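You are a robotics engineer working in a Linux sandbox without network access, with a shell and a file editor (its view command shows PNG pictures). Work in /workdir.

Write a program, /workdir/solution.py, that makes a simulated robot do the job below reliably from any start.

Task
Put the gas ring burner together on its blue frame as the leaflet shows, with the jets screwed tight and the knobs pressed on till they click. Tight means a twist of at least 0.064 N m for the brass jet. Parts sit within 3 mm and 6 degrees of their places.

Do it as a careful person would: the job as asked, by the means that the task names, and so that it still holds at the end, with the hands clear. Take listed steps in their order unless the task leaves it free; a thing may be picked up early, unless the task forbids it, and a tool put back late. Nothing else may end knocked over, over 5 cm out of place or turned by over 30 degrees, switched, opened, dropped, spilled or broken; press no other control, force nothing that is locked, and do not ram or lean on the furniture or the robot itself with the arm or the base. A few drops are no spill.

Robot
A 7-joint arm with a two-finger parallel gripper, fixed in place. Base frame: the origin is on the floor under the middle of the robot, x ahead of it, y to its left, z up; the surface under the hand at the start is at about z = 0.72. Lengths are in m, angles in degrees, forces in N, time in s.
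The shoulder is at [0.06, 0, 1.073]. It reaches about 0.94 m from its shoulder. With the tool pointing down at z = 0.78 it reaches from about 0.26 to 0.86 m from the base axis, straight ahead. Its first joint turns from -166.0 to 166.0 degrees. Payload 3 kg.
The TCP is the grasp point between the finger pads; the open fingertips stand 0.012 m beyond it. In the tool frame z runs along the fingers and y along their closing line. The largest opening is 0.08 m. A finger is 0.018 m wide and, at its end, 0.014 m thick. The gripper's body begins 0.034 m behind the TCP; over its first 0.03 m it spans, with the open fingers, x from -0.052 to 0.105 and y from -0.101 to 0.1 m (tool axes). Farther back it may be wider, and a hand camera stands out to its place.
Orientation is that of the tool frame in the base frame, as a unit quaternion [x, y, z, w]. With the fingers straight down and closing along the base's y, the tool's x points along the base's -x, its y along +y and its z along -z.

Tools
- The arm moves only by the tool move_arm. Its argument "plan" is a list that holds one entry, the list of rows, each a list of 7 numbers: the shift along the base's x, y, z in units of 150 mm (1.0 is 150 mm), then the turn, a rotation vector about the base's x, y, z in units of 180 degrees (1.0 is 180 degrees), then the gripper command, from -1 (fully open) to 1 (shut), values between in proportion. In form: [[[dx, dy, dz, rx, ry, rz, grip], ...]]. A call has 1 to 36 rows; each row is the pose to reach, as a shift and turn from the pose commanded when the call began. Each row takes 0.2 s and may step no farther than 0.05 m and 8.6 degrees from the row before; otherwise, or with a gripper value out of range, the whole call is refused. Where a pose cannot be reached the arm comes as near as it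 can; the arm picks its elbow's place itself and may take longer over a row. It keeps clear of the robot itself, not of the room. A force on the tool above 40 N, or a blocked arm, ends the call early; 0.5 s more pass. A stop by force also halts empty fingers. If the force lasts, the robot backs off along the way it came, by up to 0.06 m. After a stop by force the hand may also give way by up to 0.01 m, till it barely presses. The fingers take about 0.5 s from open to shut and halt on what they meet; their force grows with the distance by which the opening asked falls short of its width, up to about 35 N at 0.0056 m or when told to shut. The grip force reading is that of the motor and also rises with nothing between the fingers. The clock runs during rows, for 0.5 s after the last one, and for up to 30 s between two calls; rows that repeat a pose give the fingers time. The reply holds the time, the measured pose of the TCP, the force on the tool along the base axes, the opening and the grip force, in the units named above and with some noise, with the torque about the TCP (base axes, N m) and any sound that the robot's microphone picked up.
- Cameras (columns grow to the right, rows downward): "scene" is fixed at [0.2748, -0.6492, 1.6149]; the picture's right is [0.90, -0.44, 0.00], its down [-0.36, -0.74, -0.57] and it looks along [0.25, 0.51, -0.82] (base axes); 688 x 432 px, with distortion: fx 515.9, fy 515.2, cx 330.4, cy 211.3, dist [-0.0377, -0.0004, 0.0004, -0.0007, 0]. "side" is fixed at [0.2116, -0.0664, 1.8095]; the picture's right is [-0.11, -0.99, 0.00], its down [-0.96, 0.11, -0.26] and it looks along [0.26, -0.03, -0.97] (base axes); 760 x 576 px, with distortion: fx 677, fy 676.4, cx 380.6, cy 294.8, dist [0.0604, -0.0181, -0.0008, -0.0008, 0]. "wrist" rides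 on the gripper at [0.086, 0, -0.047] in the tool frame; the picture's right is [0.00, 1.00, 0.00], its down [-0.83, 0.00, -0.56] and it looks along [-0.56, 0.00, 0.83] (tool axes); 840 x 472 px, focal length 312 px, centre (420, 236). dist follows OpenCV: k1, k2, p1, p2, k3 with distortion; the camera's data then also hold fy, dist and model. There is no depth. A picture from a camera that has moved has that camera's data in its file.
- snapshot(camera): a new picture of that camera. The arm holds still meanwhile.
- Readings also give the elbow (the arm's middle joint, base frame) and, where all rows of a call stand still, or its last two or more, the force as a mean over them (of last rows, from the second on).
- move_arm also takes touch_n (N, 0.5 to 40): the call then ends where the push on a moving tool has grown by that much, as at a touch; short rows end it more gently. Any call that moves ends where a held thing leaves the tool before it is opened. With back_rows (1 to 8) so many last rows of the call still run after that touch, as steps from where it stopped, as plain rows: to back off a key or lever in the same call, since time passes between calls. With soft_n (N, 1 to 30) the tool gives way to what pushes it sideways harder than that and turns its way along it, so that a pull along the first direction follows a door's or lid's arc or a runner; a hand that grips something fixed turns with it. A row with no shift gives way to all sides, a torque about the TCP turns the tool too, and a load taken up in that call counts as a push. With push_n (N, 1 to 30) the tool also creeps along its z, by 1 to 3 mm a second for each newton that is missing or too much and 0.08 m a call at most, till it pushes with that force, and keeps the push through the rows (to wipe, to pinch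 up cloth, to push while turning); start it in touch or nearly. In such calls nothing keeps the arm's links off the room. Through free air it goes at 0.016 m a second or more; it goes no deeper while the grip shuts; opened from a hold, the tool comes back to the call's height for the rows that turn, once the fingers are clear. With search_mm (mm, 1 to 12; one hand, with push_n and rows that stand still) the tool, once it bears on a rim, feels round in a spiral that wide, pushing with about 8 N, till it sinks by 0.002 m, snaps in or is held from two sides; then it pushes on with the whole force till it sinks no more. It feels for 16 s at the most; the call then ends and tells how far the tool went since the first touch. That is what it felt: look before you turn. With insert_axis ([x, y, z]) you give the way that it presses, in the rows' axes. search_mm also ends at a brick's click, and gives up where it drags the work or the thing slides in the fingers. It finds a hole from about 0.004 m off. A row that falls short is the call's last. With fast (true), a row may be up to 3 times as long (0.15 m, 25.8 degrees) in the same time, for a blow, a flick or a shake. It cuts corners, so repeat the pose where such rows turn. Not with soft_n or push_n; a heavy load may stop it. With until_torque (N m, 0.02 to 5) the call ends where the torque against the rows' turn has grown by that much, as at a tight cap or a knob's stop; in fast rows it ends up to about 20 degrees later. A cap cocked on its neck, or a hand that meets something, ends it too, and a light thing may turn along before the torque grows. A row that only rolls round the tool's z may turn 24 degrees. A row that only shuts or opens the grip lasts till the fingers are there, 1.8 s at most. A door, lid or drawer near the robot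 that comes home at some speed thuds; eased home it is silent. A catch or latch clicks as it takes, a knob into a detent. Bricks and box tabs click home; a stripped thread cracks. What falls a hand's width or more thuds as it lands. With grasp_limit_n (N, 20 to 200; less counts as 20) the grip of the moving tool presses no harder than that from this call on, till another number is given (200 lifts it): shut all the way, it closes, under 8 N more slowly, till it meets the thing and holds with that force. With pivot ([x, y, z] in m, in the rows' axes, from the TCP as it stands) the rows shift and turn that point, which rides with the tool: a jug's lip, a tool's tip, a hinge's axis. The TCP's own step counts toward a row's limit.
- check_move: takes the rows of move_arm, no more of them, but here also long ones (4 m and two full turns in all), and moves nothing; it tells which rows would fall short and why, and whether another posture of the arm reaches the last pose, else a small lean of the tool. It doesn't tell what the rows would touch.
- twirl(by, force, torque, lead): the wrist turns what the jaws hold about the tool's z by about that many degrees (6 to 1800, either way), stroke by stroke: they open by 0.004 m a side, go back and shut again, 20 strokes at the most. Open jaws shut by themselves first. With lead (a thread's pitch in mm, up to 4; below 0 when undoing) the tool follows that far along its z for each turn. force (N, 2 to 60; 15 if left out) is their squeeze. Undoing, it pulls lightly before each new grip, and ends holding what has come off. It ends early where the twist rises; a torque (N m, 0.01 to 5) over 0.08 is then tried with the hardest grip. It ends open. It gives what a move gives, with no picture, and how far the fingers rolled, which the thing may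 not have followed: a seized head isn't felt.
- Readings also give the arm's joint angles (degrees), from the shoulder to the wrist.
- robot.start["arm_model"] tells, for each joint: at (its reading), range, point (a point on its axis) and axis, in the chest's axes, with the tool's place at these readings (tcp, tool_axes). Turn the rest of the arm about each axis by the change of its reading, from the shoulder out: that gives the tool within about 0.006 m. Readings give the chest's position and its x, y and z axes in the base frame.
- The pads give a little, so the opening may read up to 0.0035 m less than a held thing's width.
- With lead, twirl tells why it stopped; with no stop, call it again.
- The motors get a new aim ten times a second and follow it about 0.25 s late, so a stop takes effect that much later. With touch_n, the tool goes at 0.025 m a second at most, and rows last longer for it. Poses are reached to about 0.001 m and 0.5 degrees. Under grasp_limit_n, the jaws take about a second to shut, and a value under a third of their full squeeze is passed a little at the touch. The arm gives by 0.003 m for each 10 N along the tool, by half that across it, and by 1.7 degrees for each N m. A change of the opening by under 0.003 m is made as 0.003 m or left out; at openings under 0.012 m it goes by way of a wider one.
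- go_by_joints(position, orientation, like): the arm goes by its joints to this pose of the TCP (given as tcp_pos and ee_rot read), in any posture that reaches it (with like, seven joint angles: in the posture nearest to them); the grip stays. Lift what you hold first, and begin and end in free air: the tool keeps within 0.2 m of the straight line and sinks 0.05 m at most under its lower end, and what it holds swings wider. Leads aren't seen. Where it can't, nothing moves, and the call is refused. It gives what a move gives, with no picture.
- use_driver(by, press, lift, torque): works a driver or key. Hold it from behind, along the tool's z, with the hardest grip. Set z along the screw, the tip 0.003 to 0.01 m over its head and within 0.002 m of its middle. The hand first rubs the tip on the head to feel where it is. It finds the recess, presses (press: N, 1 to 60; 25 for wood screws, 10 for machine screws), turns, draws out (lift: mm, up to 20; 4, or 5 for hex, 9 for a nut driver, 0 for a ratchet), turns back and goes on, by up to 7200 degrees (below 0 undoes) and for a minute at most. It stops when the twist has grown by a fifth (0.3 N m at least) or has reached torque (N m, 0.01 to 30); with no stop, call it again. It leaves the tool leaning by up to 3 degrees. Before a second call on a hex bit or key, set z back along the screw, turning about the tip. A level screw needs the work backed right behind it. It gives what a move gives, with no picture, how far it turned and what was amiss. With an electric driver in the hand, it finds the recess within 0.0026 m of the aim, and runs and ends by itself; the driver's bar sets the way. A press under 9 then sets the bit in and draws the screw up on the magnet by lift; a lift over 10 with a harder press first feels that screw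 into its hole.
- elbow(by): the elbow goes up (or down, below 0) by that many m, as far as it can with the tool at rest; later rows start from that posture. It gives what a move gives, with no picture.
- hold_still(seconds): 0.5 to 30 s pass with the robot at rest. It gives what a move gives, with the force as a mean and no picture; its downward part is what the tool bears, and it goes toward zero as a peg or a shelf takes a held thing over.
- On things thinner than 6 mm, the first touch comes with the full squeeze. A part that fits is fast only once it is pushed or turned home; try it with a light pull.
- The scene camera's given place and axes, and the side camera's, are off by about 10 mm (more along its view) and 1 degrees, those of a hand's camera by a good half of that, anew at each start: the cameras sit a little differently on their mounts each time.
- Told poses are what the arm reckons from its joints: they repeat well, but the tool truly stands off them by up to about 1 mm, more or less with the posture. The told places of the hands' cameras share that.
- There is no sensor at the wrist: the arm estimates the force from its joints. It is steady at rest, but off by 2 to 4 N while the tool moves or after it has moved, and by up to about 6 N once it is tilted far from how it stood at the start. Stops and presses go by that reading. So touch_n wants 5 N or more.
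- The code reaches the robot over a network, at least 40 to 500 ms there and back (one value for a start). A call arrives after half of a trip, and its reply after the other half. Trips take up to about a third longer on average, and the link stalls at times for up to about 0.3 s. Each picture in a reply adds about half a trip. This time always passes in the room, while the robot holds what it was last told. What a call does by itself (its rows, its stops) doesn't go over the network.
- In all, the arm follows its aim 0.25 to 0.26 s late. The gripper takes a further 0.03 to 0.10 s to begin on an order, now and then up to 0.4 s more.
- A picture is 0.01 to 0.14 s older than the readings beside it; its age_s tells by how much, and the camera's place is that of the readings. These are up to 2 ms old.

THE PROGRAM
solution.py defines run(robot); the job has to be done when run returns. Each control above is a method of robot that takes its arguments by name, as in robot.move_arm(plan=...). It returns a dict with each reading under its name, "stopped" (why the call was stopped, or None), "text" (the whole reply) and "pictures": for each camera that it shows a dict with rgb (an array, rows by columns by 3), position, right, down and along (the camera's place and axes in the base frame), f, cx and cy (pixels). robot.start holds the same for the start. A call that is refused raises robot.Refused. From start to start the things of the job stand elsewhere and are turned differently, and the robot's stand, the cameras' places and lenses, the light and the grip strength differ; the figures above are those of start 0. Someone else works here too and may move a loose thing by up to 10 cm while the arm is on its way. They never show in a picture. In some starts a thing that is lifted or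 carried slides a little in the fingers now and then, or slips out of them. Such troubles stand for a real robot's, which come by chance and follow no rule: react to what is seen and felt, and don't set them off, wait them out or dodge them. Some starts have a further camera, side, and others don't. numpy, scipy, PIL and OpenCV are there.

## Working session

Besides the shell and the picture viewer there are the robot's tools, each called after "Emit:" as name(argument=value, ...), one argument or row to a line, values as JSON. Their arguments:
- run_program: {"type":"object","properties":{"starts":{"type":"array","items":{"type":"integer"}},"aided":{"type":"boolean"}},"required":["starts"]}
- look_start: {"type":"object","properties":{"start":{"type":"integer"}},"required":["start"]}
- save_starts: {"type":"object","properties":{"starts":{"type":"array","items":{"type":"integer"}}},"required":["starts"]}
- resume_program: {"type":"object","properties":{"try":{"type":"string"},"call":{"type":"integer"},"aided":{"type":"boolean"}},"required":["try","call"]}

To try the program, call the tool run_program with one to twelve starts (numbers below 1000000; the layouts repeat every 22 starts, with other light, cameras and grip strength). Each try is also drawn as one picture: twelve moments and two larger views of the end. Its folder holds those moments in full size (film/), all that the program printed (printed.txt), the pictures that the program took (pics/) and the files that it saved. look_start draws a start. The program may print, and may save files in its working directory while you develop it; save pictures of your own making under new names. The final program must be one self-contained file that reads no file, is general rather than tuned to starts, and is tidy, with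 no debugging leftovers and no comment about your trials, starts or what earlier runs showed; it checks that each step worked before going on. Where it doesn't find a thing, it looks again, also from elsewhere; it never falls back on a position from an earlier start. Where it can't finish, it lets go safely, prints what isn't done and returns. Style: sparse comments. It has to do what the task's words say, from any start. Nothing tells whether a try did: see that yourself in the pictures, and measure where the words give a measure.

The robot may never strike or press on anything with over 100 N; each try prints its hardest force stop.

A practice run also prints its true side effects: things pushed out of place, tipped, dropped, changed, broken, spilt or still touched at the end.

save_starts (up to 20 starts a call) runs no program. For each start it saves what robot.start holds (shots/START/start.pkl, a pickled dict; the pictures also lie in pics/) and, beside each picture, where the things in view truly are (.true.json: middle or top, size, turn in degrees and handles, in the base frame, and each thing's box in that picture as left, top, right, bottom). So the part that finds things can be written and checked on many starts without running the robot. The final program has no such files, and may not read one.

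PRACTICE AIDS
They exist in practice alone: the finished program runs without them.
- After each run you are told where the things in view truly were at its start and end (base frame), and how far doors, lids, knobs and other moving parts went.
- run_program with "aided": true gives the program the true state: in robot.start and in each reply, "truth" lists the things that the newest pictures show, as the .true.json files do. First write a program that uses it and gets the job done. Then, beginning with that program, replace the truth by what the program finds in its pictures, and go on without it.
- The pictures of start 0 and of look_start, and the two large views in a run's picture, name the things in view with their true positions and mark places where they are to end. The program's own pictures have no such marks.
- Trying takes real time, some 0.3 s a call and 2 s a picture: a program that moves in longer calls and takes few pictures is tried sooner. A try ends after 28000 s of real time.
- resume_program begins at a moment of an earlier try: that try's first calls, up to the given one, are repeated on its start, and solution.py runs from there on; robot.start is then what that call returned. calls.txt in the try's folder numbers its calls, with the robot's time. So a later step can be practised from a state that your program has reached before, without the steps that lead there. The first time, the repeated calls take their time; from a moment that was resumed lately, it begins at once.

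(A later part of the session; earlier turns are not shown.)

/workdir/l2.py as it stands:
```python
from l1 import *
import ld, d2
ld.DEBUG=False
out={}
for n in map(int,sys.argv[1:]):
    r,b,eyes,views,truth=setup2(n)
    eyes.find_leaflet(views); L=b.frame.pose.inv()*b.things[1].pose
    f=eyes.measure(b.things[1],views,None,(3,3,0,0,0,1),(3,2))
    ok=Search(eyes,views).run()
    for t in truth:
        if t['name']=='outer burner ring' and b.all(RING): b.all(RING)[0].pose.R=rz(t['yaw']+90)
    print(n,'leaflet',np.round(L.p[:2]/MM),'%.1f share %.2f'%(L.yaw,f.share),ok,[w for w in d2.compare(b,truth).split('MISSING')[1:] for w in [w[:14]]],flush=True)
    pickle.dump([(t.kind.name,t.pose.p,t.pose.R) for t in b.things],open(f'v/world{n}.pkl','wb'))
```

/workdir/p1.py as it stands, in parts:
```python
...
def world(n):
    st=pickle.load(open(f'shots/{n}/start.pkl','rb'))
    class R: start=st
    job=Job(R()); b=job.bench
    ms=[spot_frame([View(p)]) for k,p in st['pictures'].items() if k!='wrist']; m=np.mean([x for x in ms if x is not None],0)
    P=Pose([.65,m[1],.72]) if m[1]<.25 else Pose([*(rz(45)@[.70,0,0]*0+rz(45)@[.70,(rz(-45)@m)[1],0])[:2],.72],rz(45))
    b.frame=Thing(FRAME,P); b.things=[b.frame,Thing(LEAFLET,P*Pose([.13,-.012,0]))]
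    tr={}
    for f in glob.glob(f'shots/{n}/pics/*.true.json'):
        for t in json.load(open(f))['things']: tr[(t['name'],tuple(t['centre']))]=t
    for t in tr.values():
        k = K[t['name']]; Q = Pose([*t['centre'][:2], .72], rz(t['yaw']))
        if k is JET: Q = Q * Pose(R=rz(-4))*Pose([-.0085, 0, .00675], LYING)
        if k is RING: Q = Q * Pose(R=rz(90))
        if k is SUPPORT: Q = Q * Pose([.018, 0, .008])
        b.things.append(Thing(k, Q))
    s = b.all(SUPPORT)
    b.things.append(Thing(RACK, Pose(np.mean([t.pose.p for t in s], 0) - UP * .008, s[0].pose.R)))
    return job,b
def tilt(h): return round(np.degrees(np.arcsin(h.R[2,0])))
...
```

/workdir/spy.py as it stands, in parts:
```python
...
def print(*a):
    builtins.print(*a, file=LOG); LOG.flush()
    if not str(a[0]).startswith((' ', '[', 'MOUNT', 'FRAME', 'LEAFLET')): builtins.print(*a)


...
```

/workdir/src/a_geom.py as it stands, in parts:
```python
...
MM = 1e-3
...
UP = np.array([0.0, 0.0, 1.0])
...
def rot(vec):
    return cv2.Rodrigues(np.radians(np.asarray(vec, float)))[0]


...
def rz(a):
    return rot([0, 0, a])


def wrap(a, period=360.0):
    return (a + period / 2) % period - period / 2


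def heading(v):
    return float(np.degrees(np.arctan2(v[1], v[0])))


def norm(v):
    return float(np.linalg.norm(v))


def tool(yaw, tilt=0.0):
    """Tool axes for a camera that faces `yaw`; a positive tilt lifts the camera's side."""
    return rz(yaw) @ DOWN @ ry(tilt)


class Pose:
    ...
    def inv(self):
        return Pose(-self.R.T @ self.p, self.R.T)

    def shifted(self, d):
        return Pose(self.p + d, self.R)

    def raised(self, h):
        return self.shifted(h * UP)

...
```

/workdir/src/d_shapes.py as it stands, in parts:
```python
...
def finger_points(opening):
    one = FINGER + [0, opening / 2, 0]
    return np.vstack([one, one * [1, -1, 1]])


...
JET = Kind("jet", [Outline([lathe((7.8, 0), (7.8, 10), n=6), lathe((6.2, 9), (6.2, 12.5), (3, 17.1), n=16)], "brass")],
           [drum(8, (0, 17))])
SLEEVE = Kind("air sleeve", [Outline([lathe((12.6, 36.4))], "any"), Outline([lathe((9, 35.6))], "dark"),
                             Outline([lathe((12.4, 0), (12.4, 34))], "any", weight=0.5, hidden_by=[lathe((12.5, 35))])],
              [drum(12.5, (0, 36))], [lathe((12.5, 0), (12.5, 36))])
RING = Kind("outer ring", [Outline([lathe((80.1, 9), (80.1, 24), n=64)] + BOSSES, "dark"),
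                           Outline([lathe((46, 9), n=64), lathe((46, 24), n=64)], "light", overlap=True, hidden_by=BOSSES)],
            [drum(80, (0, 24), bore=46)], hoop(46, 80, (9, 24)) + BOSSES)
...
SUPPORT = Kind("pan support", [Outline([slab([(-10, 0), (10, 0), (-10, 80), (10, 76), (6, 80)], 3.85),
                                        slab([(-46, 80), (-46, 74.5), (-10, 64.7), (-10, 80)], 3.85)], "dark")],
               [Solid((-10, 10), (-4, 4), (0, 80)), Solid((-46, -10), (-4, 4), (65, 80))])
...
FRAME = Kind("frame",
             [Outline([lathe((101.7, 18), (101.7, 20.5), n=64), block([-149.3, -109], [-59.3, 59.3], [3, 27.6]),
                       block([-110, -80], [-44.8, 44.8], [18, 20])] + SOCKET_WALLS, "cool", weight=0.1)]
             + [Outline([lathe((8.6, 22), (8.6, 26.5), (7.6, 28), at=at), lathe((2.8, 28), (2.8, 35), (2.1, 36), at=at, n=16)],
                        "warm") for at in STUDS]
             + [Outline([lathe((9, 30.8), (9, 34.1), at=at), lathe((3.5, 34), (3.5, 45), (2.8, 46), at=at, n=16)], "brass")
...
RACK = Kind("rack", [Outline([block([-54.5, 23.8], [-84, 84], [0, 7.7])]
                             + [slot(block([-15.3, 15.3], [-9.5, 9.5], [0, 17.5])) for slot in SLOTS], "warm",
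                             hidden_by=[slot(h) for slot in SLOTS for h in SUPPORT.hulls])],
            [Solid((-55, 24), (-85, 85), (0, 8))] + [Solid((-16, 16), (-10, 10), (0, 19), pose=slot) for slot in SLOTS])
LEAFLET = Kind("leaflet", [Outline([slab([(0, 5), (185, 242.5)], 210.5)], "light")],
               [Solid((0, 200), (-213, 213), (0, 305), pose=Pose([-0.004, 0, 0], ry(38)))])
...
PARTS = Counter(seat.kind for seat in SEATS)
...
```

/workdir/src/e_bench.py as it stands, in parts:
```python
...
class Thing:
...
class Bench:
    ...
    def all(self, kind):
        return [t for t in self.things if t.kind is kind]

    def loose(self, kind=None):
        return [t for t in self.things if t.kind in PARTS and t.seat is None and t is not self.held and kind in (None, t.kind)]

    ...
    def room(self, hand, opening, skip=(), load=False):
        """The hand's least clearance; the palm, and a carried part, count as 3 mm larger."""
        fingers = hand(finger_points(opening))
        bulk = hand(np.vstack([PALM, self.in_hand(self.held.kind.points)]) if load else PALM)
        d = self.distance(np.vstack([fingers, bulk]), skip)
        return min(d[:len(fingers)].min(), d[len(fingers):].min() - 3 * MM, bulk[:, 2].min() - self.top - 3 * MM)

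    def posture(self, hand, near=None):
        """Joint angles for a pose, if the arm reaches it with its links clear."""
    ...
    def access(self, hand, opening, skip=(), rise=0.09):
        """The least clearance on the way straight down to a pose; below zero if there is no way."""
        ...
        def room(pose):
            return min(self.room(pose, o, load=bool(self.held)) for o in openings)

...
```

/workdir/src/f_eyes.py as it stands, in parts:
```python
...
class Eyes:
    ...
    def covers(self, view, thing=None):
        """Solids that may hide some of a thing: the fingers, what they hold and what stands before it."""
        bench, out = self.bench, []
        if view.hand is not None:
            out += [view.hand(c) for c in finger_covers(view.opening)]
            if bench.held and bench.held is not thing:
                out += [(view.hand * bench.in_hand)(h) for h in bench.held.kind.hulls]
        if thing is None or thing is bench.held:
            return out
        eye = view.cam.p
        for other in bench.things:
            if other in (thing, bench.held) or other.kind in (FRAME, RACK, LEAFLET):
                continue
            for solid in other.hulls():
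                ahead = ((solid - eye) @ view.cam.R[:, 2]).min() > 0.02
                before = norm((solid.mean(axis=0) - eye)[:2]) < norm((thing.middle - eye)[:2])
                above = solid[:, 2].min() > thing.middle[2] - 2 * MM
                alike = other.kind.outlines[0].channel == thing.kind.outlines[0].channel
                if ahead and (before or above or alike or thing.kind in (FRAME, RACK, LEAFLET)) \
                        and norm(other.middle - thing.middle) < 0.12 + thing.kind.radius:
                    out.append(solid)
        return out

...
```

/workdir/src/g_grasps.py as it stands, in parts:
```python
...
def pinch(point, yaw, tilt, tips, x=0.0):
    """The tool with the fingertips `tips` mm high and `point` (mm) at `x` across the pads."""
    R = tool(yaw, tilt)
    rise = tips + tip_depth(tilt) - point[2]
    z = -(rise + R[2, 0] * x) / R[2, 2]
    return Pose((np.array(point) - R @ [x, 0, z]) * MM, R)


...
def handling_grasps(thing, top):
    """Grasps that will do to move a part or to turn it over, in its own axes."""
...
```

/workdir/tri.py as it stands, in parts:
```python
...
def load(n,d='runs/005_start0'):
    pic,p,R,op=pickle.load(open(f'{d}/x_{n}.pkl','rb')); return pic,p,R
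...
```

```bash
cd /workdir && sed -i 's/< 0.12 + thing.kind.radius:/< 0.1 + thing.kind.radius + other.kind.radius:/' src/f_eyes.py && python l2.py 13 && python - <<'E'
s=open('/workdir/p1.py').read()
a=s.index("    ms=[spot_frame"); b=s.index("    return job,b")
s=s[:a]+'''    kinds={k.name:k for k in [*PARTS,RACK,FRAME,LEAFLET]}
    b.things=[Thing(kinds[k],Pose(p,R)) for k,p,R in pickle.load(open(f'v/world{n}.pkl','rb'))]; b.frame=b.things[0]
'''+s[b:]
open('/workdir/p1.py','w').write(s)
E
cat > p3.py <<'E'
from p1 import *
def rich(t,b,rolls):
    out=[]; c=(t.middle-UP*b.top)/MM
    for yaw in range(0,360,10):
        for tilt in (0,-10,10,-15,15,-20,20,-25,25,-30,30,35,40,48):
            for roll in rolls:
                if t.kind is JET: h=pinch(c,yaw,tilt,2+abs(roll)*.35,-tilt/13)
                else: h=pinch(c+[0,0,12],yaw,tilt,24)
                h=h.raised(b.top); h=Pose(h.p,rot(rz(yaw)[:,0]*roll)@h.R)
                out.append(h)
    return [h for h in out if b.posture(h) is not None]
for n in map(int,sys.argv[1:]):
  job,b=world(n); keep=list(b.things)
  for t in b.loose():
    b.things=keep
    if t.kind is JET: b.things=[x for x in b.things if x is t or x.kind not in (JET,)]
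    elif t.kind is SLEEVE: b.things=[x for x in b.things if x is t or x.kind not in (JET,SLEEVE)]
    elif t.kind is not SUPPORT: b.things=[x for x in b.things if x is t or x.kind not in (JET,SLEEVE,RING)]
    gs=handling_grasps(t,b.top)
    if sum(1 for _ in itertools.islice((g for g in gs if b.access(t.pose*g.hand,g.gap)>.002),2))==2: continue
    gap=.024 if t.kind is JET else .032
    def best(hs,skip=()): 
        r=[b.room(h,gap,[t,*skip]) for h in hs]; return '%.0f(%d)'%(max(r or [-1])/MM,sum(x>.001 for x in r))
    h0=rich(t,b,(0,)); h1=rich(t,b,(-10,10) if t.kind is JET else (-20,-10,10,20)); S=b.all(SUPPORT)
    near=sorted(S,key=lambda s:norm(s.middle-t.middle))
    line='%d %s %s r %.3f any-yaw %s roll %s | without nearest k: %s'%(n,t.kind.name,np.round(b.frame.pose.inv()(t.middle)[:2]/MM),norm((t.middle-b.chain.shoulder)[:2]),best(h0),best(h1),[best(h0,near[:k]) for k in (1,2,3,4)])
    for x in S+b.all(RACK): x.pose=x.pose.shifted(b.frame.pose.R@[-.04,0,0])
    print(line,'rack-40',best(h0),flush=True)
    for x in S+b.all(RACK): x.pose=x.pose.shifted(b.frame.pose.R@[.04,0,0])
E
(OMP_NUM_THREADS=1 python p3.py $(seq 0 9) > v/a.txt 2>&1 &) ; OMP_NUM_THREADS=1 python p3.py $(seq 10 21) > v/b.txt 2>&1; while pgrep -f p3.py >/dev/null; do sleep 2; done; cat v/a.txt v/b.txt
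```

```text
13 leaflet [126.   0.] 0.0 share 0.94 False [' inner burner ']
1 jet [-109. -251.] r 0.583 any-yaw 15(51) roll 15(86) | without nearest k: ['20(59)', '27(153)', '27(288)', '27(333)'] rack-40 -2(0)
4 air sleeve [  79. -288.] r 0.763 any-yaw 3(6) roll 15(35) | without nearest k: ['13(17)', '17(82)', '22(202)', '23(235)'] rack-40 23(68)
6 jet [ 111. -257.] r 0.778 any-yaw 13(2) roll 8(3) | without nearest k: ['13(8)', '14(18)', '17(53)', '18(69)'] rack-40 18(37)
7 air sleeve [  87. -281.] r 0.880 any-yaw 1(0) roll 16(12) | without nearest k: ['11(5)', '27(11)', '27(13)', '27(13)'] rack-40 27(11)
8 jet [ -46. -262.] r 0.701 any-yaw 17(57) roll 18(106) | without nearest k: ['24(59)', '27(110)', '27(208)', '27(331)'] rack-40 4(6)
9 air sleeve [  82. -331.] r 0.875 any-yaw -5(0) roll -3(0) | without nearest k: ['0(0)', '21(14)', '21(14)', '21(14)'] rack-40 12(6)
9 jet [ 108. -277.] r 0.863 any-yaw -4(0) roll -4(0) | without nearest k: ['-3(0)', '2(1)', '2(1)', '2(1)'] rack-40 3(5)
9 jet [  77. -136.] r 0.760 any-yaw 2(3) roll 1(1) | without nearest k: ['7(20)', '8(29)', '8(30)', '8(30)'] rack-40 6(13)
10 jet [ 163. -222.] r 0.811 any-yaw 13(9) roll 17(23) | without nearest k: ['20(25)', '22(31)', '22(31)', '22(31)'] rack-40 27(45)
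14 air sleeve [ 100. -319.] r 0.853 any-yaw -2(0) roll 1(0) | without nearest k: ['8(8)', '27(27)', '27(33)', '27(33)'] rack-40 18(11)
14 jet [ 149. -263.] r 0.862 any-yaw -9(0) roll -1(0) | without nearest k: ['-9(0)', '-9(0)', '-9(0)', '-9(0)'] rack-40 -4(0)
14 jet [  94. -193.] r 0.780 any-yaw 1(1) roll -0(0) | without nearest k: ['6(7)', '13(27)', '13(60)', '13(66)'] rack-40 10(15)
16 jet [ 105. -352.] r 0.845 any-yaw 3(2) roll 10(10) | without nearest k: ['3(2)', '3(2)', '3(2)', '3(2)'] rack-40 8(3)
18 jet [ 103. -183.] r 0.760 any-yaw -0(0) roll -1(0) | without nearest k: ['8(3)', '8(20)', '15(41)', '15(41)'] rack-40 12(17)
19 jet [ 113. -187.] r 0.844 any-yaw -2(0) roll 3(3) | without nearest k: ['-2(0)', '1(1)', '11(6)', '11(6)'] rack-40 11(12)
```

```bash
cd /workdir && cat > p4.py <<'E'
from p1 import *
rng=np.random.default_rng(0)
def make(t,b,x):
    yaw,tilt,roll,dy,dx=x; R=rot(rz(yaw)[:,0]*roll)@tool(yaw,tilt)
    w=17 if t.kind is JET else 25; gap=min(80,w+7+2*abs(dy))*MM
    low=(finger_points(gap)@R.T)[:,2].min()
    z=b.top-low+(1.8 if t.kind is JET else (18 if abs(dy)<5 else 8))*MM
    c=t.middle if t.kind is JET else t.pose([0,0,.026 if abs(dy)<5 else .016])
    # tool z offset so that height fits
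    d=(c[2]-z-R[2,0]*dx*MM-R[2,1]*dy*MM)/R[2,2]
    return Pose(c-R@[dx*MM,dy*MM,d],R),gap,d/MM
def score(t,b,x,skip=()):
    h,gap,d=make(t,b,x)
    if d>9.5: return -99
    if b.posture(h) is None: return -99
    return b.room(h,gap,[t,*skip])/MM
lo=np.array([-360,-35,-12,-28,-4.]);hi=np.array([360,60,12,28,4.])
def best(t,b,mask,skip=()):
    xs=rng.uniform(lo,hi,(1500,5))*mask; s=np.array([score(t,b,x,skip) for x in xs]); out=[]
    for k in np.argsort(-s)[:5]:
        x,v=xs[k],s[k]
        for i in range(250):
            y=np.clip(x+rng.normal(size=5)*[5,3,2,4,1]*mask*(1-i/300),lo,hi); w=score(t,b,y,skip)
            if w>v: x,v=y,w
        out.append((v,x))
    v,x=max(out,key=lambda o:o[0]); x=x.copy(); x[0]=wrap(x[0]-heading(t.middle-b.chain.shoulder)); return '%.1f %s'%(v,np.round(x).astype(int).tolist())
C=[(7,(87,-281)),(9,(82,-331)),(9,(108,-277)),(9,(77,-136)),(14,(100,-319)),(14,(149,-263)),(14,(94,-193)),(16,(105,-352)),(18,(103,-183)),(19,(113,-187))]
for n,xy in C[int(sys.argv[1])::2]:
    job,b=world(n); t=min(b.loose(),key=lambda t:norm(b.frame.pose.inv()(t.middle)[:2]/MM-xy))
    b.things=[x for x in b.things if x is t or x.kind not in (JET,SLEEVE)]
    print(n,t.kind.name,xy,'plain',best(t,b,np.array([1,1,0,0,1])),'offset',best(t,b,np.array([1,1,0,1,1])),'all',best(t,b,np.ones(5)),'| no supports',best(t,b,np.array([1,1,0,1,1]),b.all(SUPPORT)),flush=True)
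E
(OMP_NUM_THREADS=1 python p4.py 0 > v/a.txt 2>&1 &) ; OMP_NUM_THREADS=1 python p4.py 1 > v/b.txt 2>&1; while pgrep -f p4.py >/dev/null; do sleep 2; done; cat v/a.txt v/b.txt
```

```text
7 air sleeve (87, -281) plain 6.5 [-168, 33, 0, 0, 1] offset 6.3 [-169, 33, 0, 2, 0] all -2.1 [178, 43, -1, 22, -2] | no supports 27.0 [180, 34, 0, 4, -2]
9 jet (108, -277) plain -2.8 [-173, 27, 0, 0, -4] offset -7.6 [0, -29, 0, 28, 3] all -99.0 [176, 28, -11, 4, 0] | no supports 8.3 [-166, 28, 0, 3, -3]
14 air sleeve (100, -319) plain 0.7 [168, 21, 0, 0, -4] offset 3.1 [-174, 17, 0, 28, 4] all 2.1 [26, -18, -1, -23, -3] | no supports 26.9 [161, 21, 0, 3, 0]
14 jet (94, -193) plain 5.9 [-162, -3, 0, 0, -4] offset 5.9 [-168, -5, 0, 7, 2] all 7.7 [-158, -3, 3, -10, -4] | no supports 22.8 [35, -5, 0, 22, -4]
18 jet (103, -183) plain 1.5 [33, -14, 0, 0, 2] offset 7.7 [13, 1, 0, -28, 0] all 8.9 [13, 4, -1, -28, -4] | no supports 21.2 [17, -2, 0, 28, 2]
9 air sleeve (82, -331) plain -3.2 [166, 31, 0, 0, 0] offset -3.7 [165, 42, 0, 12, -1] all -3.8 [-179, 30, 0, 4, -2] | no supports 18.5 [-180, 27, 0, 0, 4]
9 jet (77, -136) plain 5.1 [13, 8, 0, 0, 4] offset 5.9 [12, 9, 0, -8, 4] all 8.2 [20, 2, 4, -1, 4] | no supports 9.9 [-109, 20, 0, 7, -1]
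14 jet (149, -263) plain -7.4 [18, -32, 0, 0, 4] offset 0.4 [-170, 30, 0, -28, -4] all -99.0 [-16, 37, -10, -3, -1] | no supports -4.2 [172, 25, 0, -28, -4]
16 jet (105, -352) plain 14.6 [147, 23, 0, 0, -4] offset 14.4 [148, 24, 0, 3, -4] all -16.9 [-177, 20, 0, 3, -3] | no supports 20.1 [135, 31, 0, 3, -4]
19 jet (113, -187) plain 2.7 [-164, 20, 0, 0, -2] offset 5.4 [-163, 17, 0, 5, -1] all -99.0 [-153, 27, -3, -16, -1] | no supports 11.5 [-170, 19, 0, -7, -1]
```

```bash
cd /workdir; ls; wc -l src/*.py spy.py; cat mk.sh; cat src/a_geom.py src/b_arm.py
```

```text
d1.py
d2.py
dev.py
e1.py
e2.py
e3.py
f1.py
f2.py
f3.py
f4.py
frames.pkl
g1.py
g2.py
h1.py
l1.py
l2.py
ld.py
lib0.py
m1.py
m2.py
m3.py
m4.py
m5.py
m6.py
m7.py
m8.py
mk.sh
mont.py
p1.py
p2.py
p3.py
p4.py
pics
runs
shots
solution.py
spy.py
src
st.py
st2.py
start0
t_meas.py
tri.py
v
x1.py
x2.py
   95 src/a_geom.py
  120 src/b_arm.py
  195 src/c_fit.py
  161 src/d_shapes.py
  152 src/e_bench.py
   92 src/f2_maps.py
   81 src/f3_search.py
  172 src/f_eyes.py
   56 src/g_grasps.py
   91 src/h_survey.py
  148 src/i_handle.py
  161 src/j_job.py
   58 spy.py
 1582 total
cd /workdir && cat src/*.py spy.py $1 > solution.py && python -m pyflakes solution.py 2>/dev/null; python -c "import ast;ast.parse(open('/workdir/solution.py').read())"
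"""Assembles the gas ring burner on its blue frame, in the order of the leaflet."""
import itertools
from collections import Counter

import cv2
import numpy as np
from scipy.ndimage import median_filter
from scipy.spatial.transform import Rotation

DEBUG = True
MM = 1e-3
TABLE = 0.72
UP = np.array([0.0, 0.0, 1.0])
DOWN = np.diag([-1.0, 1.0, -1.0])


class Trouble(Exception):
    """A step did not work out; it may be tried again."""


def rot(vec):
    return cv2.Rodrigues(np.radians(np.asarray(vec, float)))[0]


def rotvec(R):
    return Rotation.from_matrix(R).as_rotvec(degrees=True)


def rx(a):
    return rot([a, 0, 0])


def ry(a):
    return rot([0, a, 0])


def rz(a):
    return rot([0, 0, a])


def wrap(a, period=360.0):
    return (a + period / 2) % period - period / 2


def heading(v):
    return float(np.degrees(np.arctan2(v[1], v[0])))


def norm(v):
    return float(np.linalg.norm(v))


def tool(yaw, tilt=0.0):
    """Tool axes for a camera that faces `yaw`; a positive tilt lifts the camera's side."""
    return rz(yaw) @ DOWN @ ry(tilt)


class Pose:
    def __init__(self, p=(0, 0, 0), R=None):
        self.p = np.array(p, float)
        self.R = np.eye(3) if R is None else np.array(R, float)

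    def __call__(self, pts):
        return np.asarray(pts, float) @ self.R.T + self.p

    def __mul__(self, other):
        return Pose(self(other.p), self.R @ other.R)

    def inv(self):
        return Pose(-self.R.T @ self.p, self.R.T)

    def shifted(self, d):
        return Pose(self.p + d, self.R)

    def raised(self, h):
        return self.shifted(h * UP)

    @property
    def yaw(self):
        return heading(self.R[:, 0])

    @property
    def lean(self):
        return float(np.degrees(np.arccos(np.clip(self.R[2, 2], -1, 1))))


def lathe(*profile, at=(0, 0), n=32):
    """Corners of a convex turned shape from (radius, height) pairs in mm."""
    a = np.arange(n) * 2 * np.pi / n
    rings = [np.c_[at[0] + r * np.cos(a), at[1] + r * np.sin(a), np.full(n, z)] for r, z in profile]
    return np.vstack(rings) * MM


def block(xs, ys, zs):
    return np.array(list(itertools.product(xs, ys, zs)), float) * MM


# ---------------------------------------------------------------- the arm

class Chain:
    """The arm's kinematics, with the elbow kept upright."""

    def __init__(self, start):
        model = start["arm_model"]
        chest = Pose(start["chest position"], np.array(start["chest axes"]).T)
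        self.at, self.range = np.array(model["at"]), np.array(model["range"])
        self.points, self.axes = chest(model["point"]), np.array(model["axis"]) @ chest.R.T
        self.tcp = chest * Pose(model["tcp"], np.array(model["tool_axes"]).T)
        self.shoulder = self.points[0]

    def forward(self, q):
        R, p, points, axes = np.eye(3), np.zeros(3), [], []
        for point, axis, turn in zip(self.points, self.axes, q - self.at):
            points.append(R @ point + p)
            axes.append(R @ axis)
            R = R @ rot(axis * turn)
            p = points[-1] - R @ point
        return Pose(p, R) * self.tcp, np.array(points), np.array(axes)

    def solve(self, pose, near=None, margin=5.0):
        """Joint angles for a tool pose, or None."""
        if near is None:
            q = np.array([heading(pose.p - self.shoulder), 20, 0, 110, 0, 50, 0.0])
            q[6] = q[0] - heading(pose.R[:, 1]) + 90
        else:
            q = np.array(near, float)
            q[2] = 0
        free = [0, 1, 3, 4, 5, 6]
        for _ in range(25):
            at, points, axes = self.forward(q)
            miss = np.r_[pose.p - at.p, 0.3 * cv2.Rodrigues(pose.R @ at.R.T)[0].ravel()]
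            if norm(miss) < 3e-4:
                if near is None:
                    q[6] = wrap(q[6] - self.range[6].mean()) + self.range[6].mean()
                within = np.all(q > self.range[:, 0] + margin) and np.all(q < self.range[:, 1] - margin)
                return q if within and q[3] > 36 else None
            J = np.c_[np.cross(axes, at.p - points), 0.3 * axes].T[:, free]
            step = np.degrees(np.linalg.solve(J.T @ J + 1e-4 * np.eye(6), J.T @ miss))
            q[free] += step * min(1, 30 / np.abs(step).max())
        return None

    def balls(self, q):
        """Middles and radii of balls that cover the elbow, the forearm and the wrist."""
        at, points, _ = self.forward(q)
        flange = at([0, 0, -0.15])
        forearm = np.linspace(points[3], points[4], 6)
        return np.vstack([forearm, points[6] + 0.09 * (points[6] - at.p) / norm(points[6] - at.p), flange]), \
            np.r_[np.full(6, 0.085), 0.07, 0.05]


class Arm:
    """Moves the tool. Rows always count from the measured pose, so errors do not add up."""

    def __init__(self, robot):
        self.robot, self.chain = robot, Chain(robot.start)
        self.take(robot.start)
        self.grip = 1 - self.opening / 0.04

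    def take(self, reply):
        self.reply, self.stopped = reply, reply["stopped"]
        self.pose = Pose(reply["tcp_pos"], Rotation.from_quat(reply["ee_rot"]).as_matrix())
        self.joints = np.array(reply["joint angles"], float)
        self.opening, self.force = reply["opening"], np.array(reply["ft_force"], float)
        return not self.stopped

    def rows(self, moves, **options):
        """Runs (shift, turn) rows; True if nothing stopped them."""
        grip = float(np.clip(self.grip, -1, 1))
        plan = [[*map(float, np.divide(shift, 0.15)), *map(float, np.divide(turn, 180)), grip] for shift, turn in moves]
        return self.take(self.robot.move_arm(plan=[plan], **options))

    def follow(self, path, settle=2, **options):
        path = list(path) + [path[-1]] * settle
        origin = self.pose
        while path:
            moves = []
            while path and len(moves) < 36 and (len(moves) < 2 or norm(moves[-1][1]) < 110):
                pose = path.pop(0)
                moves.append((pose.p - origin.p, rotvec(pose.R @ origin.R.T)))
            if not self.rows(moves, **options):
                return False
            origin = pose
        return True

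    def line(self, goal, step=0.03, **options):
        return self.follow(between(self.pose, goal, step), **options)

    def shift(self, d, step=0.03, **options):
        return self.line(self.pose.shifted(d), step, **options)

    def jaws(self, opening, **options):
        self.grip = 1 - opening / 0.04
        return self.rows([(np.zeros(3), np.zeros(3))], **options)

    def rest(self, seconds=0.5):
        self.take(self.robot.hold_still(seconds=seconds))


def between(a, b, step=0.03, turn=6.5):
    """Evenly spaced poses on the straight way from a to b, without a."""
    vec = rotvec(b.R @ a.R.T)
    n = int(max(norm(b.p - a.p) / step, norm(vec) / turn)) + 1
    return [Pose(a.p + (b.p - a.p) * t, rot(vec * t) @ a.R) for t in np.arange(1, n + 1) / n]


def swing(a, b, axis, spin, step=0.03, turn=6.0):
    """Poses from a to b on an arc round the upright `axis`, with the tool turning by about `spin` degrees."""
    ra, rb = norm((a.p - axis)[:2]), norm((b.p - axis)[:2])
    start = heading(a.p - axis)
    sweep = wrap(heading(b.p - axis) - start)
    rest = rotvec(rz(-spin) @ b.R @ a.R.T)
    way = np.hypot(np.radians(sweep) * max(ra, rb), np.hypot(rb - ra, b.p[2] - a.p[2]))
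    n = int(max(way / step, (abs(spin) + norm(rest)) / turn)) + 1
    return [Pose([*(axis + rz(start + sweep * t)[:, 0] * (ra + (rb - ra) * t))[:2], a.p[2] + (b.p[2] - a.p[2]) * t],
                 rz(spin * t) @ rot(rest * t) @ a.R) for t in np.arange(1, n + 1) / n]
```

```bash
cd /workdir; cat src/d_shapes.py src/e_bench.py
```

```text
# ---------------------------------------------------------------- shapes, in mm

class Solid:
    """A box to keep clear of; `radius` swells it sideways and `bore` is the radius of an upright hole."""

    def __init__(self, xs, ys, zs, radius=0, bore=0, pose=Pose()):
        spans = np.array([xs, ys, zs], float) * MM
        self.pose, self.half = pose * Pose(spans.mean(axis=1)), np.ptp(spans, axis=1) / 2
        self.radius, self.bore = radius * MM, bore * MM
        self.reach = norm(self.half) + self.radius

    def distance(self, pts):
        q = self.pose.R.T @ (pts - self.pose.p).T
        x, y, z = np.abs(q) - self.half[:, None]
        side = np.sqrt(np.maximum(x, 0) ** 2 + np.maximum(y, 0) ** 2) + np.minimum(np.maximum(x, y), 0) - self.radius
        if self.bore:
            side = np.maximum(side, self.bore - np.sqrt(q[0] ** 2 + q[1] ** 2))
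        return np.sqrt(np.maximum(side, 0) ** 2 + np.maximum(z, 0) ** 2) + np.minimum(np.maximum(side, z), 0)


def drum(radius, zs, at=(0, 0), bore=0):
    return Solid([at[0]] * 2, [at[1]] * 2, zs, radius, bore)


def skin(xs, ys, zs, spacing):
    """Points on the faces of a box."""
    pts = block(*[np.linspace(a, b, int(abs(b - a) / spacing) + 2) for a, b in (xs, ys, zs)])
    return pts[np.any(np.isclose(pts, pts.min(axis=0)) | np.isclose(pts, pts.max(axis=0)), axis=1)]


def slab(corners, half):
    return np.array([[x, y, z] for x, z in corners for y in (-half, half)]) * MM


CAMERA = Pose([0.0857, 0, -0.0479], Rotation.from_matrix([[0, -0.827, -0.5622], [1, 0, 0], [0, -0.5622, 0.827]]).as_matrix())
PALM = np.vstack([skin((-22, 22), (-102, 102), (-34, -50), 11), skin((-32, 32), (-104, 104), (-58, -110), 16),
                  skin((30, 75), (-8, 8), (-58, -90), 14), skin((-52, -30), (-30, 30), (-44, -100), 14),
                  CAMERA(skin((-15, 15), (-15, 15), (-24, 0), 10)), block([105], [-15, 0, 15], [-58, -70])])
FINGER = np.vstack([skin((-9, 9), (0, 14), (-6, 12), 6), skin((-9.5, 9.5), (3, 19), (-18, -12), 7),
                    skin((-10.5, 10.5), (3, 26), (-32, -25), 8)])


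def finger_points(opening):
    one = FINGER + [0, opening / 2, 0]
    return np.vstack([one, one * [1, -1, 1]])


def finger_covers(opening):
    h = opening / MM / 2
    return [cover for s in (-1, 1) for cover in (block([-9, 9.5], [s * h, s * (h + 15)], [-8, 12]),
                                                 block([-12, 12], [s * (h + 5), s * (h + 28)], [-45, -8]))]


def pad_outline(opening):
    h = opening / MM / 2
    side = slab([(8.83, 9.14), (9.09, -6.33)], h + 9.35)
    rear = slab([(-7.65, -6.33), (9.09, -6.33)], h + 7.96)
    seams = [block([-14, 14], [1 - h, h - 1], [-10, 16]), block([8.8], [-60, 60], [-5.4, -5.6])]
    return Outline([side, rear], "dark", hidden_by=seams)


class Kind:
    """What a thing looks like and what room it takes. Its origin is the middle of its foot."""

    def __init__(self, name, outlines, solids, hulls=None):
        self.name, self.outlines, self.solids = name, outlines, solids
        self.hulls = outlines[0].solids if hulls is None else hulls
        self.points = np.vstack(self.hulls)
        self.height = self.points[:, 2].max()
        self.radius = np.hypot(*self.points[:, :2].T).max()


def hoop(inner, outer, zs, n=16):
    """A ring as convex pieces."""
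    piece = np.vstack([block([inner, outer], [0], zs) @ rz(a).T for a in (0, 180 / n, 360 / n)])
    return [piece @ rz(360 * k / n).T for k in range(n)]


STUDS = [(0, 0), (0, -63), (0, 63)]
STEMS = [(-129, -36), (-129, 36)]
SOCKETS = [Pose(R=rz(a)) * Pose([0.1, 0, 0]) for a in (45, -45, 135, -135)]
BOSSES = [lathe((16.8, 0), (16.8, 9), at=(0, y)) for y in (-63, 63)]

JET = Kind("jet", [Outline([lathe((7.8, 0), (7.8, 10), n=6), lathe((6.2, 9), (6.2, 12.5), (3, 17.1), n=16)], "brass")],
           [drum(8, (0, 17))])
SLEEVE = Kind("air sleeve", [Outline([lathe((12.6, 36.4))], "any"), Outline([lathe((9, 35.6))], "dark"),
                             Outline([lathe((12.4, 0), (12.4, 34))], "any", weight=0.5, hidden_by=[lathe((12.5, 35))])],
              [drum(12.5, (0, 36))], [lathe((12.5, 0), (12.5, 36))])
RING = Kind("outer ring", [Outline([lathe((80.1, 9), (80.1, 24), n=64)] + BOSSES, "dark"),
                           Outline([lathe((46, 9), n=64), lathe((46, 24), n=64)], "light", overlap=True, hidden_by=BOSSES)],
            [drum(80, (0, 24), bore=46)], hoop(46, 80, (9, 24)) + BOSSES)
HEAD = Kind("inner head", [Outline([lathe((28.1, 14.2), (28.1, 24)), lathe((16.1, 0), (16.1, 14.2))], "dark")],
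            [drum(28, (0, 24))])
SMALL_CROWN = Kind("small crown", [Outline([lathe((23.8, 0), (23.8, 15.2), (21.7, 16.5))], "brass")], [drum(24, (0, 17))])
LARGE_CROWN = Kind("large crown", [Outline([lathe((76.2, 0), (76.2, 13.3), (73, 17), n=64)], "brass"),
                                   Outline([lathe((51.2, 0), n=64), lathe((51.2, 13.3), n=64), lathe((54, 17), n=64)],
                                           "no brass", overlap=True)],
                   [drum(76, (0, 17), bore=51)], hoop(51, 76, (0, 17)))
SUPPORT = Kind("pan support", [Outline([slab([(-10, 0), (10, 0), (-10, 80), (10, 76), (6, 80)], 3.85),
                                        slab([(-46, 80), (-46, 74.5), (-10, 64.7), (-10, 80)], 3.85)], "dark")],
               [Solid((-10, 10), (-4, 4), (0, 80)), Solid((-46, -10), (-4, 4), (65, 80))])
KNOB = Kind("knob", [Outline([lathe((15.3, 0), (15.8, 18.6), (13.8, 22))], "red")], [drum(16, (0, 22))])

SOCKET_WALLS = [socket(block([-15.4, 15.4], [-9.4, 9.4], [2, 43])) for socket in SOCKETS]
FRAME = Kind("frame",
             [Outline([lathe((101.7, 18), (101.7, 20.5), n=64), block([-149.3, -109], [-59.3, 59.3], [3, 27.6]),
                       block([-110, -80], [-44.8, 44.8], [18, 20])] + SOCKET_WALLS, "cool", weight=0.1)]
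             + [Outline([lathe((8.6, 22), (8.6, 26.5), (7.6, 28), at=at), lathe((2.8, 28), (2.8, 35), (2.1, 36), at=at, n=16)],
                        "warm") for at in STUDS]
             + [Outline([lathe((9, 30.8), (9, 34.1), at=at), lathe((3.5, 34), (3.5, 45), (2.8, 46), at=at, n=16)], "brass")
                for at in STEMS]
             + [Outline([socket(block([-10.35, 10.35], [-4.35, 4.35], [41.9]))], "dark") for socket in SOCKETS],
             [drum(102, (0, 22)), Solid((-150, -100), (-60, 60), (0, 32)), Solid((-136, -122), (-92, -60), (0, 24))]
             + [drum(3.5, (0, 46), at) for at in STEMS] + [drum(3, (0, 36), at) for at in STUDS]
             + [Solid((-15.5, 15.5), (-9.5, 9.5), (0, 43), pose=socket) for socket in SOCKETS],
             [lathe((102, 0), (102, 22)), block([-150, -109], [-60, 60], [0, 32]), block([-110, -80], [-45, 45], [0, 20]),
              block([-136, -122], [-93, -60], [8, 24])] + SOCKET_WALLS + [lathe((5, 32), (5, 47), at=at, n=8) for at in STEMS])

SLOTS = [Pose([0, y * MM, 0.008]) for y in (65.5, 21.8, -21.8, -65.5)]
RACK = Kind("rack", [Outline([block([-54.5, 23.8], [-84, 84], [0, 7.7])]
                             + [slot(block([-15.3, 15.3], [-9.5, 9.5], [0, 17.5])) for slot in SLOTS], "warm",
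                             hidden_by=[slot(h) for slot in SLOTS for h in SUPPORT.hulls])],
            [Solid((-55, 24), (-85, 85), (0, 8))] + [Solid((-16, 16), (-10, 10), (0, 19), pose=slot) for slot in SLOTS])
LEAFLET = Kind("leaflet", [Outline([slab([(0, 5), (185, 242.5)], 210.5)], "light")],
               [Solid((0, 200), (-213, 213), (0, 305), pose=Pose([-0.004, 0, 0], ry(38)))])

# The bench that the frame is fixed to, in the frame's axes: where the job's parts may lie, and what is to be left alone.
WORKTOP = (-410, 380), (-400, 608)
FIXTURES = [Solid((-900, 900), (606, 900), (-100, 1200)), Solid((378, 900), (-1500, 900), (-100, 1200)),
            Solid((-900, 60), (560, 610), (170, 215)), Solid((-900, 60), (590, 610), (170, 1200)),
            Solid((39, 87), (-560, -389), (0, 28)), Solid((48, 78), (-560, -402), (0, 105)),
            drum(13, (0, 13), (-100, -415)), drum(13, (0, 13), (-29, -415)), drum(44, (0, 28), (-63, -498)),
            Solid((-130, 400), (-1500, -548), (0, 60)), Solid((150, 400), (-1500, -540), (0, 250))]
STRANGERS = [lathe((14, 0), (14, 14), at=(x, -415), n=12) for x in (-100, -29)] + [block([37, 89], [-560, -387], [0, 30])]


class Seat:
    """Where a part belongs, in the frame's axes; it starts to go in `entry` mm higher."""

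    def __init__(self, kind, pose, height, entry, turns=range(0, 360, 15)):
        self.kind, self.pose, self.entry, self.turns = kind, pose.raised(height * MM), entry * MM, turns


SEATS = ([Seat(JET, Pose([x * MM, y * MM, 0]), 28, 8) for x, y in STUDS]
         + [Seat(SLEEVE, Pose([x * MM, y * MM, 0]), 22, 23) for x, y in STUDS]
         + [Seat(RING, Pose(), 49, 9, (0, 180)), Seat(HEAD, Pose(), 49, 9),
            Seat(SMALL_CROWN, Pose(), 67, 6), Seat(LARGE_CROWN, Pose(), 67, 6)]
         + [Seat(SUPPORT, socket, 23, 20, (0,)) for socket in SOCKETS]
         + [Seat(KNOB, Pose([x * MM, y * MM, 0]), 36, 10.3) for x, y in STEMS])
PARTS = Counter(seat.kind for seat in SEATS)
LYING = np.array([[0, 0, 1], [1, 0, 0], [0, 1, 0]], float)


def rests(kind, at):
    """The poses in which a part may rest with its middle over a point."""
    if kind is JET:
        lying = Pose([-0.007, 0, 0.00675], LYING)
        return [Pose(at, rz(a)) * lying for a in range(0, 360, 45)] + [Pose(at, rz(a)) for a in (0, 20, 40)]
    return [Pose(at)]


# ---------------------------------------------------------------- what stands where, and ways round it

class Thing:
    def __init__(self, kind, pose):
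        self.kind, self.pose = kind, pose
        self.seat = None

    def hulls(self):
        return [self.pose(h) for h in self.kind.hulls]

    @property
    def middle(self):
        return self.pose([0, 0, self.kind.height / 2])


class Grasp:
    """The tool's pose in a part's axes, the part's width there and the opening to come with."""

    def __init__(self, hand, width, gap, cost):
        self.hand, self.width, self.gap, self.cost = hand, width * MM, gap * MM, cost


class Bench:
    def __init__(self, arm):
        self.arm, self.chain = arm, arm.chain
        self.frame = None
        self.things = []
        self.held = self.in_hand = None
        self.floor = 0.0

    @property
    def top(self):
        return self.frame.pose.p[2]

    def all(self, kind):
        return [t for t in self.things if t.kind is kind]

    def loose(self, kind=None):
        return [t for t in self.things if t.kind in PARTS and t.seat is None and t is not self.held and kind in (None, t.kind)]

    def distance(self, pts, skip=(), most=0.03):
        """How far each point is from the nearest thing other than the worktop."""
        middle = pts.mean(axis=0)
        reach = np.linalg.norm(pts - middle, axis=1).max() + most
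        groups = [(t.pose, t.kind.solids) for t in self.things if t is not self.held and t not in skip]
        nearest = np.full(len(pts), most)
        for pose, solids in groups + [(self.frame.pose, FIXTURES)]:
            centre = (middle - pose.p) @ pose.R
            near = [s for s in solids if norm(centre - s.pose.p) < reach + s.reach]
            if near:
                own = (pts - pose.p) @ pose.R
                for solid in near:
                    nearest = np.minimum(nearest, solid.distance(own))
        return nearest

    def room(self, hand, opening, skip=(), load=False):
        """The hand's least clearance; the palm, and a carried part, count as 3 mm larger."""
        fingers = hand(finger_points(opening))
        bulk = hand(np.vstack([PALM, self.in_hand(self.held.kind.points)]) if load else PALM)
        d = self.distance(np.vstack([fingers, bulk]), skip)
        return min(d[:len(fingers)].min(), d[len(fingers):].min() - 3 * MM, bulk[:, 2].min() - self.top - 3 * MM)

    def posture(self, hand, near=None):
        """Joint angles for a pose, if the arm reaches it with its links clear."""
        q = self.chain.solve(hand, near)
        if q is None or self.frame is None:
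            return q
        middles, radii = self.chain.balls(q)
        own = self.frame.pose.inv()(middles)
        gaps = [s.distance(own) for s in FIXTURES] + [own[:, 2]]
        gaps += [t.kind.solids[0].distance(t.pose.inv()(middles)) for t in self.all(LEAFLET)]
        return q if np.all(np.min(gaps, axis=0) > radii) else None

    def access(self, hand, opening, skip=(), rise=0.09):
        """The least clearance on the way straight down to a pose; below zero if there is no way."""
        least = 1.0
        for h in np.linspace(0, rise, 4):
            least = min(least, self.room(hand.raised(h), opening, skip))
            if least < 1 * MM:
                return -1.0
        q = self.posture(hand)
        if q is None or self.posture(hand.raised(rise), q) is None:
            return -1.0
        return least

    def twist(self, hand):
        """What it costs that the wrist is turned away from the arm's own direction."""
        return abs(wrap(heading(hand.R[:, 1]) - 110 - heading(hand.p - self.chain.shoulder))) / 120

    def plan(self, thing, grasps, goals):
        """The cheapest grasp that can take a part and leave it at one of goals(grasp), and that goal; or None."""
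        best, least, rooms = None, np.inf, {}
        for grasp in sorted(grasps, key=lambda g: g.cost + self.twist(thing.pose * g.hand)):
            hand = thing.pose * grasp.hand
            cost = grasp.cost + self.twist(hand)
            if cost > least - 0.3:
                break
            room = self.access(hand, grasp.gap)
            if room < 0:
                continue
            cost += 0.5 * max(0, 5 - room / MM)
            for extra, goal in goals(grasp):
                if cost + extra >= least:
                    break
                there = goal * grasp.hand
                key = tuple(np.round(np.r_[there.p / MM, 50 * there.R.ravel()]) + 0.0)
                if key not in rooms:
                    rooms[key] = self.access(there, grasp.width + 3 * MM, [thing])
                room = rooms[key]
                total = cost + extra + 0.3 * max(0, 3 - room / MM)
                if room > 0 and total < least:
                    best, least = (grasp, goal, total), total
        return best

    def free_spots(self, thing):
        """Places on the worktop with room round them and within easy reach, the handiest first."""
        size, frame = thing.kind.radius, self.frame.pose
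        spots = frame(block(np.arange(WORKTOP[0][0] + 60 + size / MM, 80, 25), np.arange(-350, 500, 25), [0]))
        free = self.distance(spots + 0.01 * UP, [thing], 0.2) - size
        out = np.linalg.norm((spots - self.chain.shoulder)[:, :2], axis=1)
        way = np.linalg.norm(spots - thing.middle, axis=1) + np.linalg.norm(spots - frame.p, axis=1)
        cost = way + 8 * np.maximum(0, 0.08 - free) + 3 * np.maximum(0, abs(out - 0.48) - 0.08)
        return [spots[k] for k in np.argsort(cost) if free[k] > 0.025 and 0.32 < out[k] < 0.7]

    def route(self, goal, opening=None):
        """Up, across and down to `goal`, as low as is safe."""
        start, q = self.arm.pose, self.arm.joints
        end = self.posture(goal)
        if end is None:
            return None
        spin = (end[0] - q[0] - q[2] * np.cos(np.radians(q[1]))) - (end[6] - q[6])
        direct = heading((goal.R @ start.R.T)[:, 0] - np.cross(UP, (goal.R @ start.R.T)[:, 1]))
        spin += wrap(direct - spin)
        openings = {self.arm.opening} if opening is None else {self.arm.opening, opening}

        def room(pose):
            return min(self.room(pose, o, load=bool(self.held)) for o in openings)

        for level in (0.04, 0.07, 0.10, 0.13, 0.16, 0.20, 0.25, 0.31, 0.38):
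            a, b = (pose.raised(max(0.0, self.top + level - pose.p[2])) for pose in (start, goal))
            across = swing(a, b, self.chain.shoulder, spin)
            wanted = min(0.015, room(a) - MM, room(b) - MM)
            if wanted < 0.008 and norm(a.p - b.p) + abs(spin) * MM > 0.03:
                continue
            fine = swing(a, b, self.chain.shoulder, spin, 0.015, 6.0)
            if all(room(p) >= wanted for p in fine) \
                    and all(self.posture(p) is not None or not 0 < k < len(across) - 1 for k, p in enumerate(across)):
                up = between(start, a) if a.p[2] > start.p[2] else []
                return up + across + (between(b, goal) if b.p[2] > goal.p[2] else [])
        return None
```

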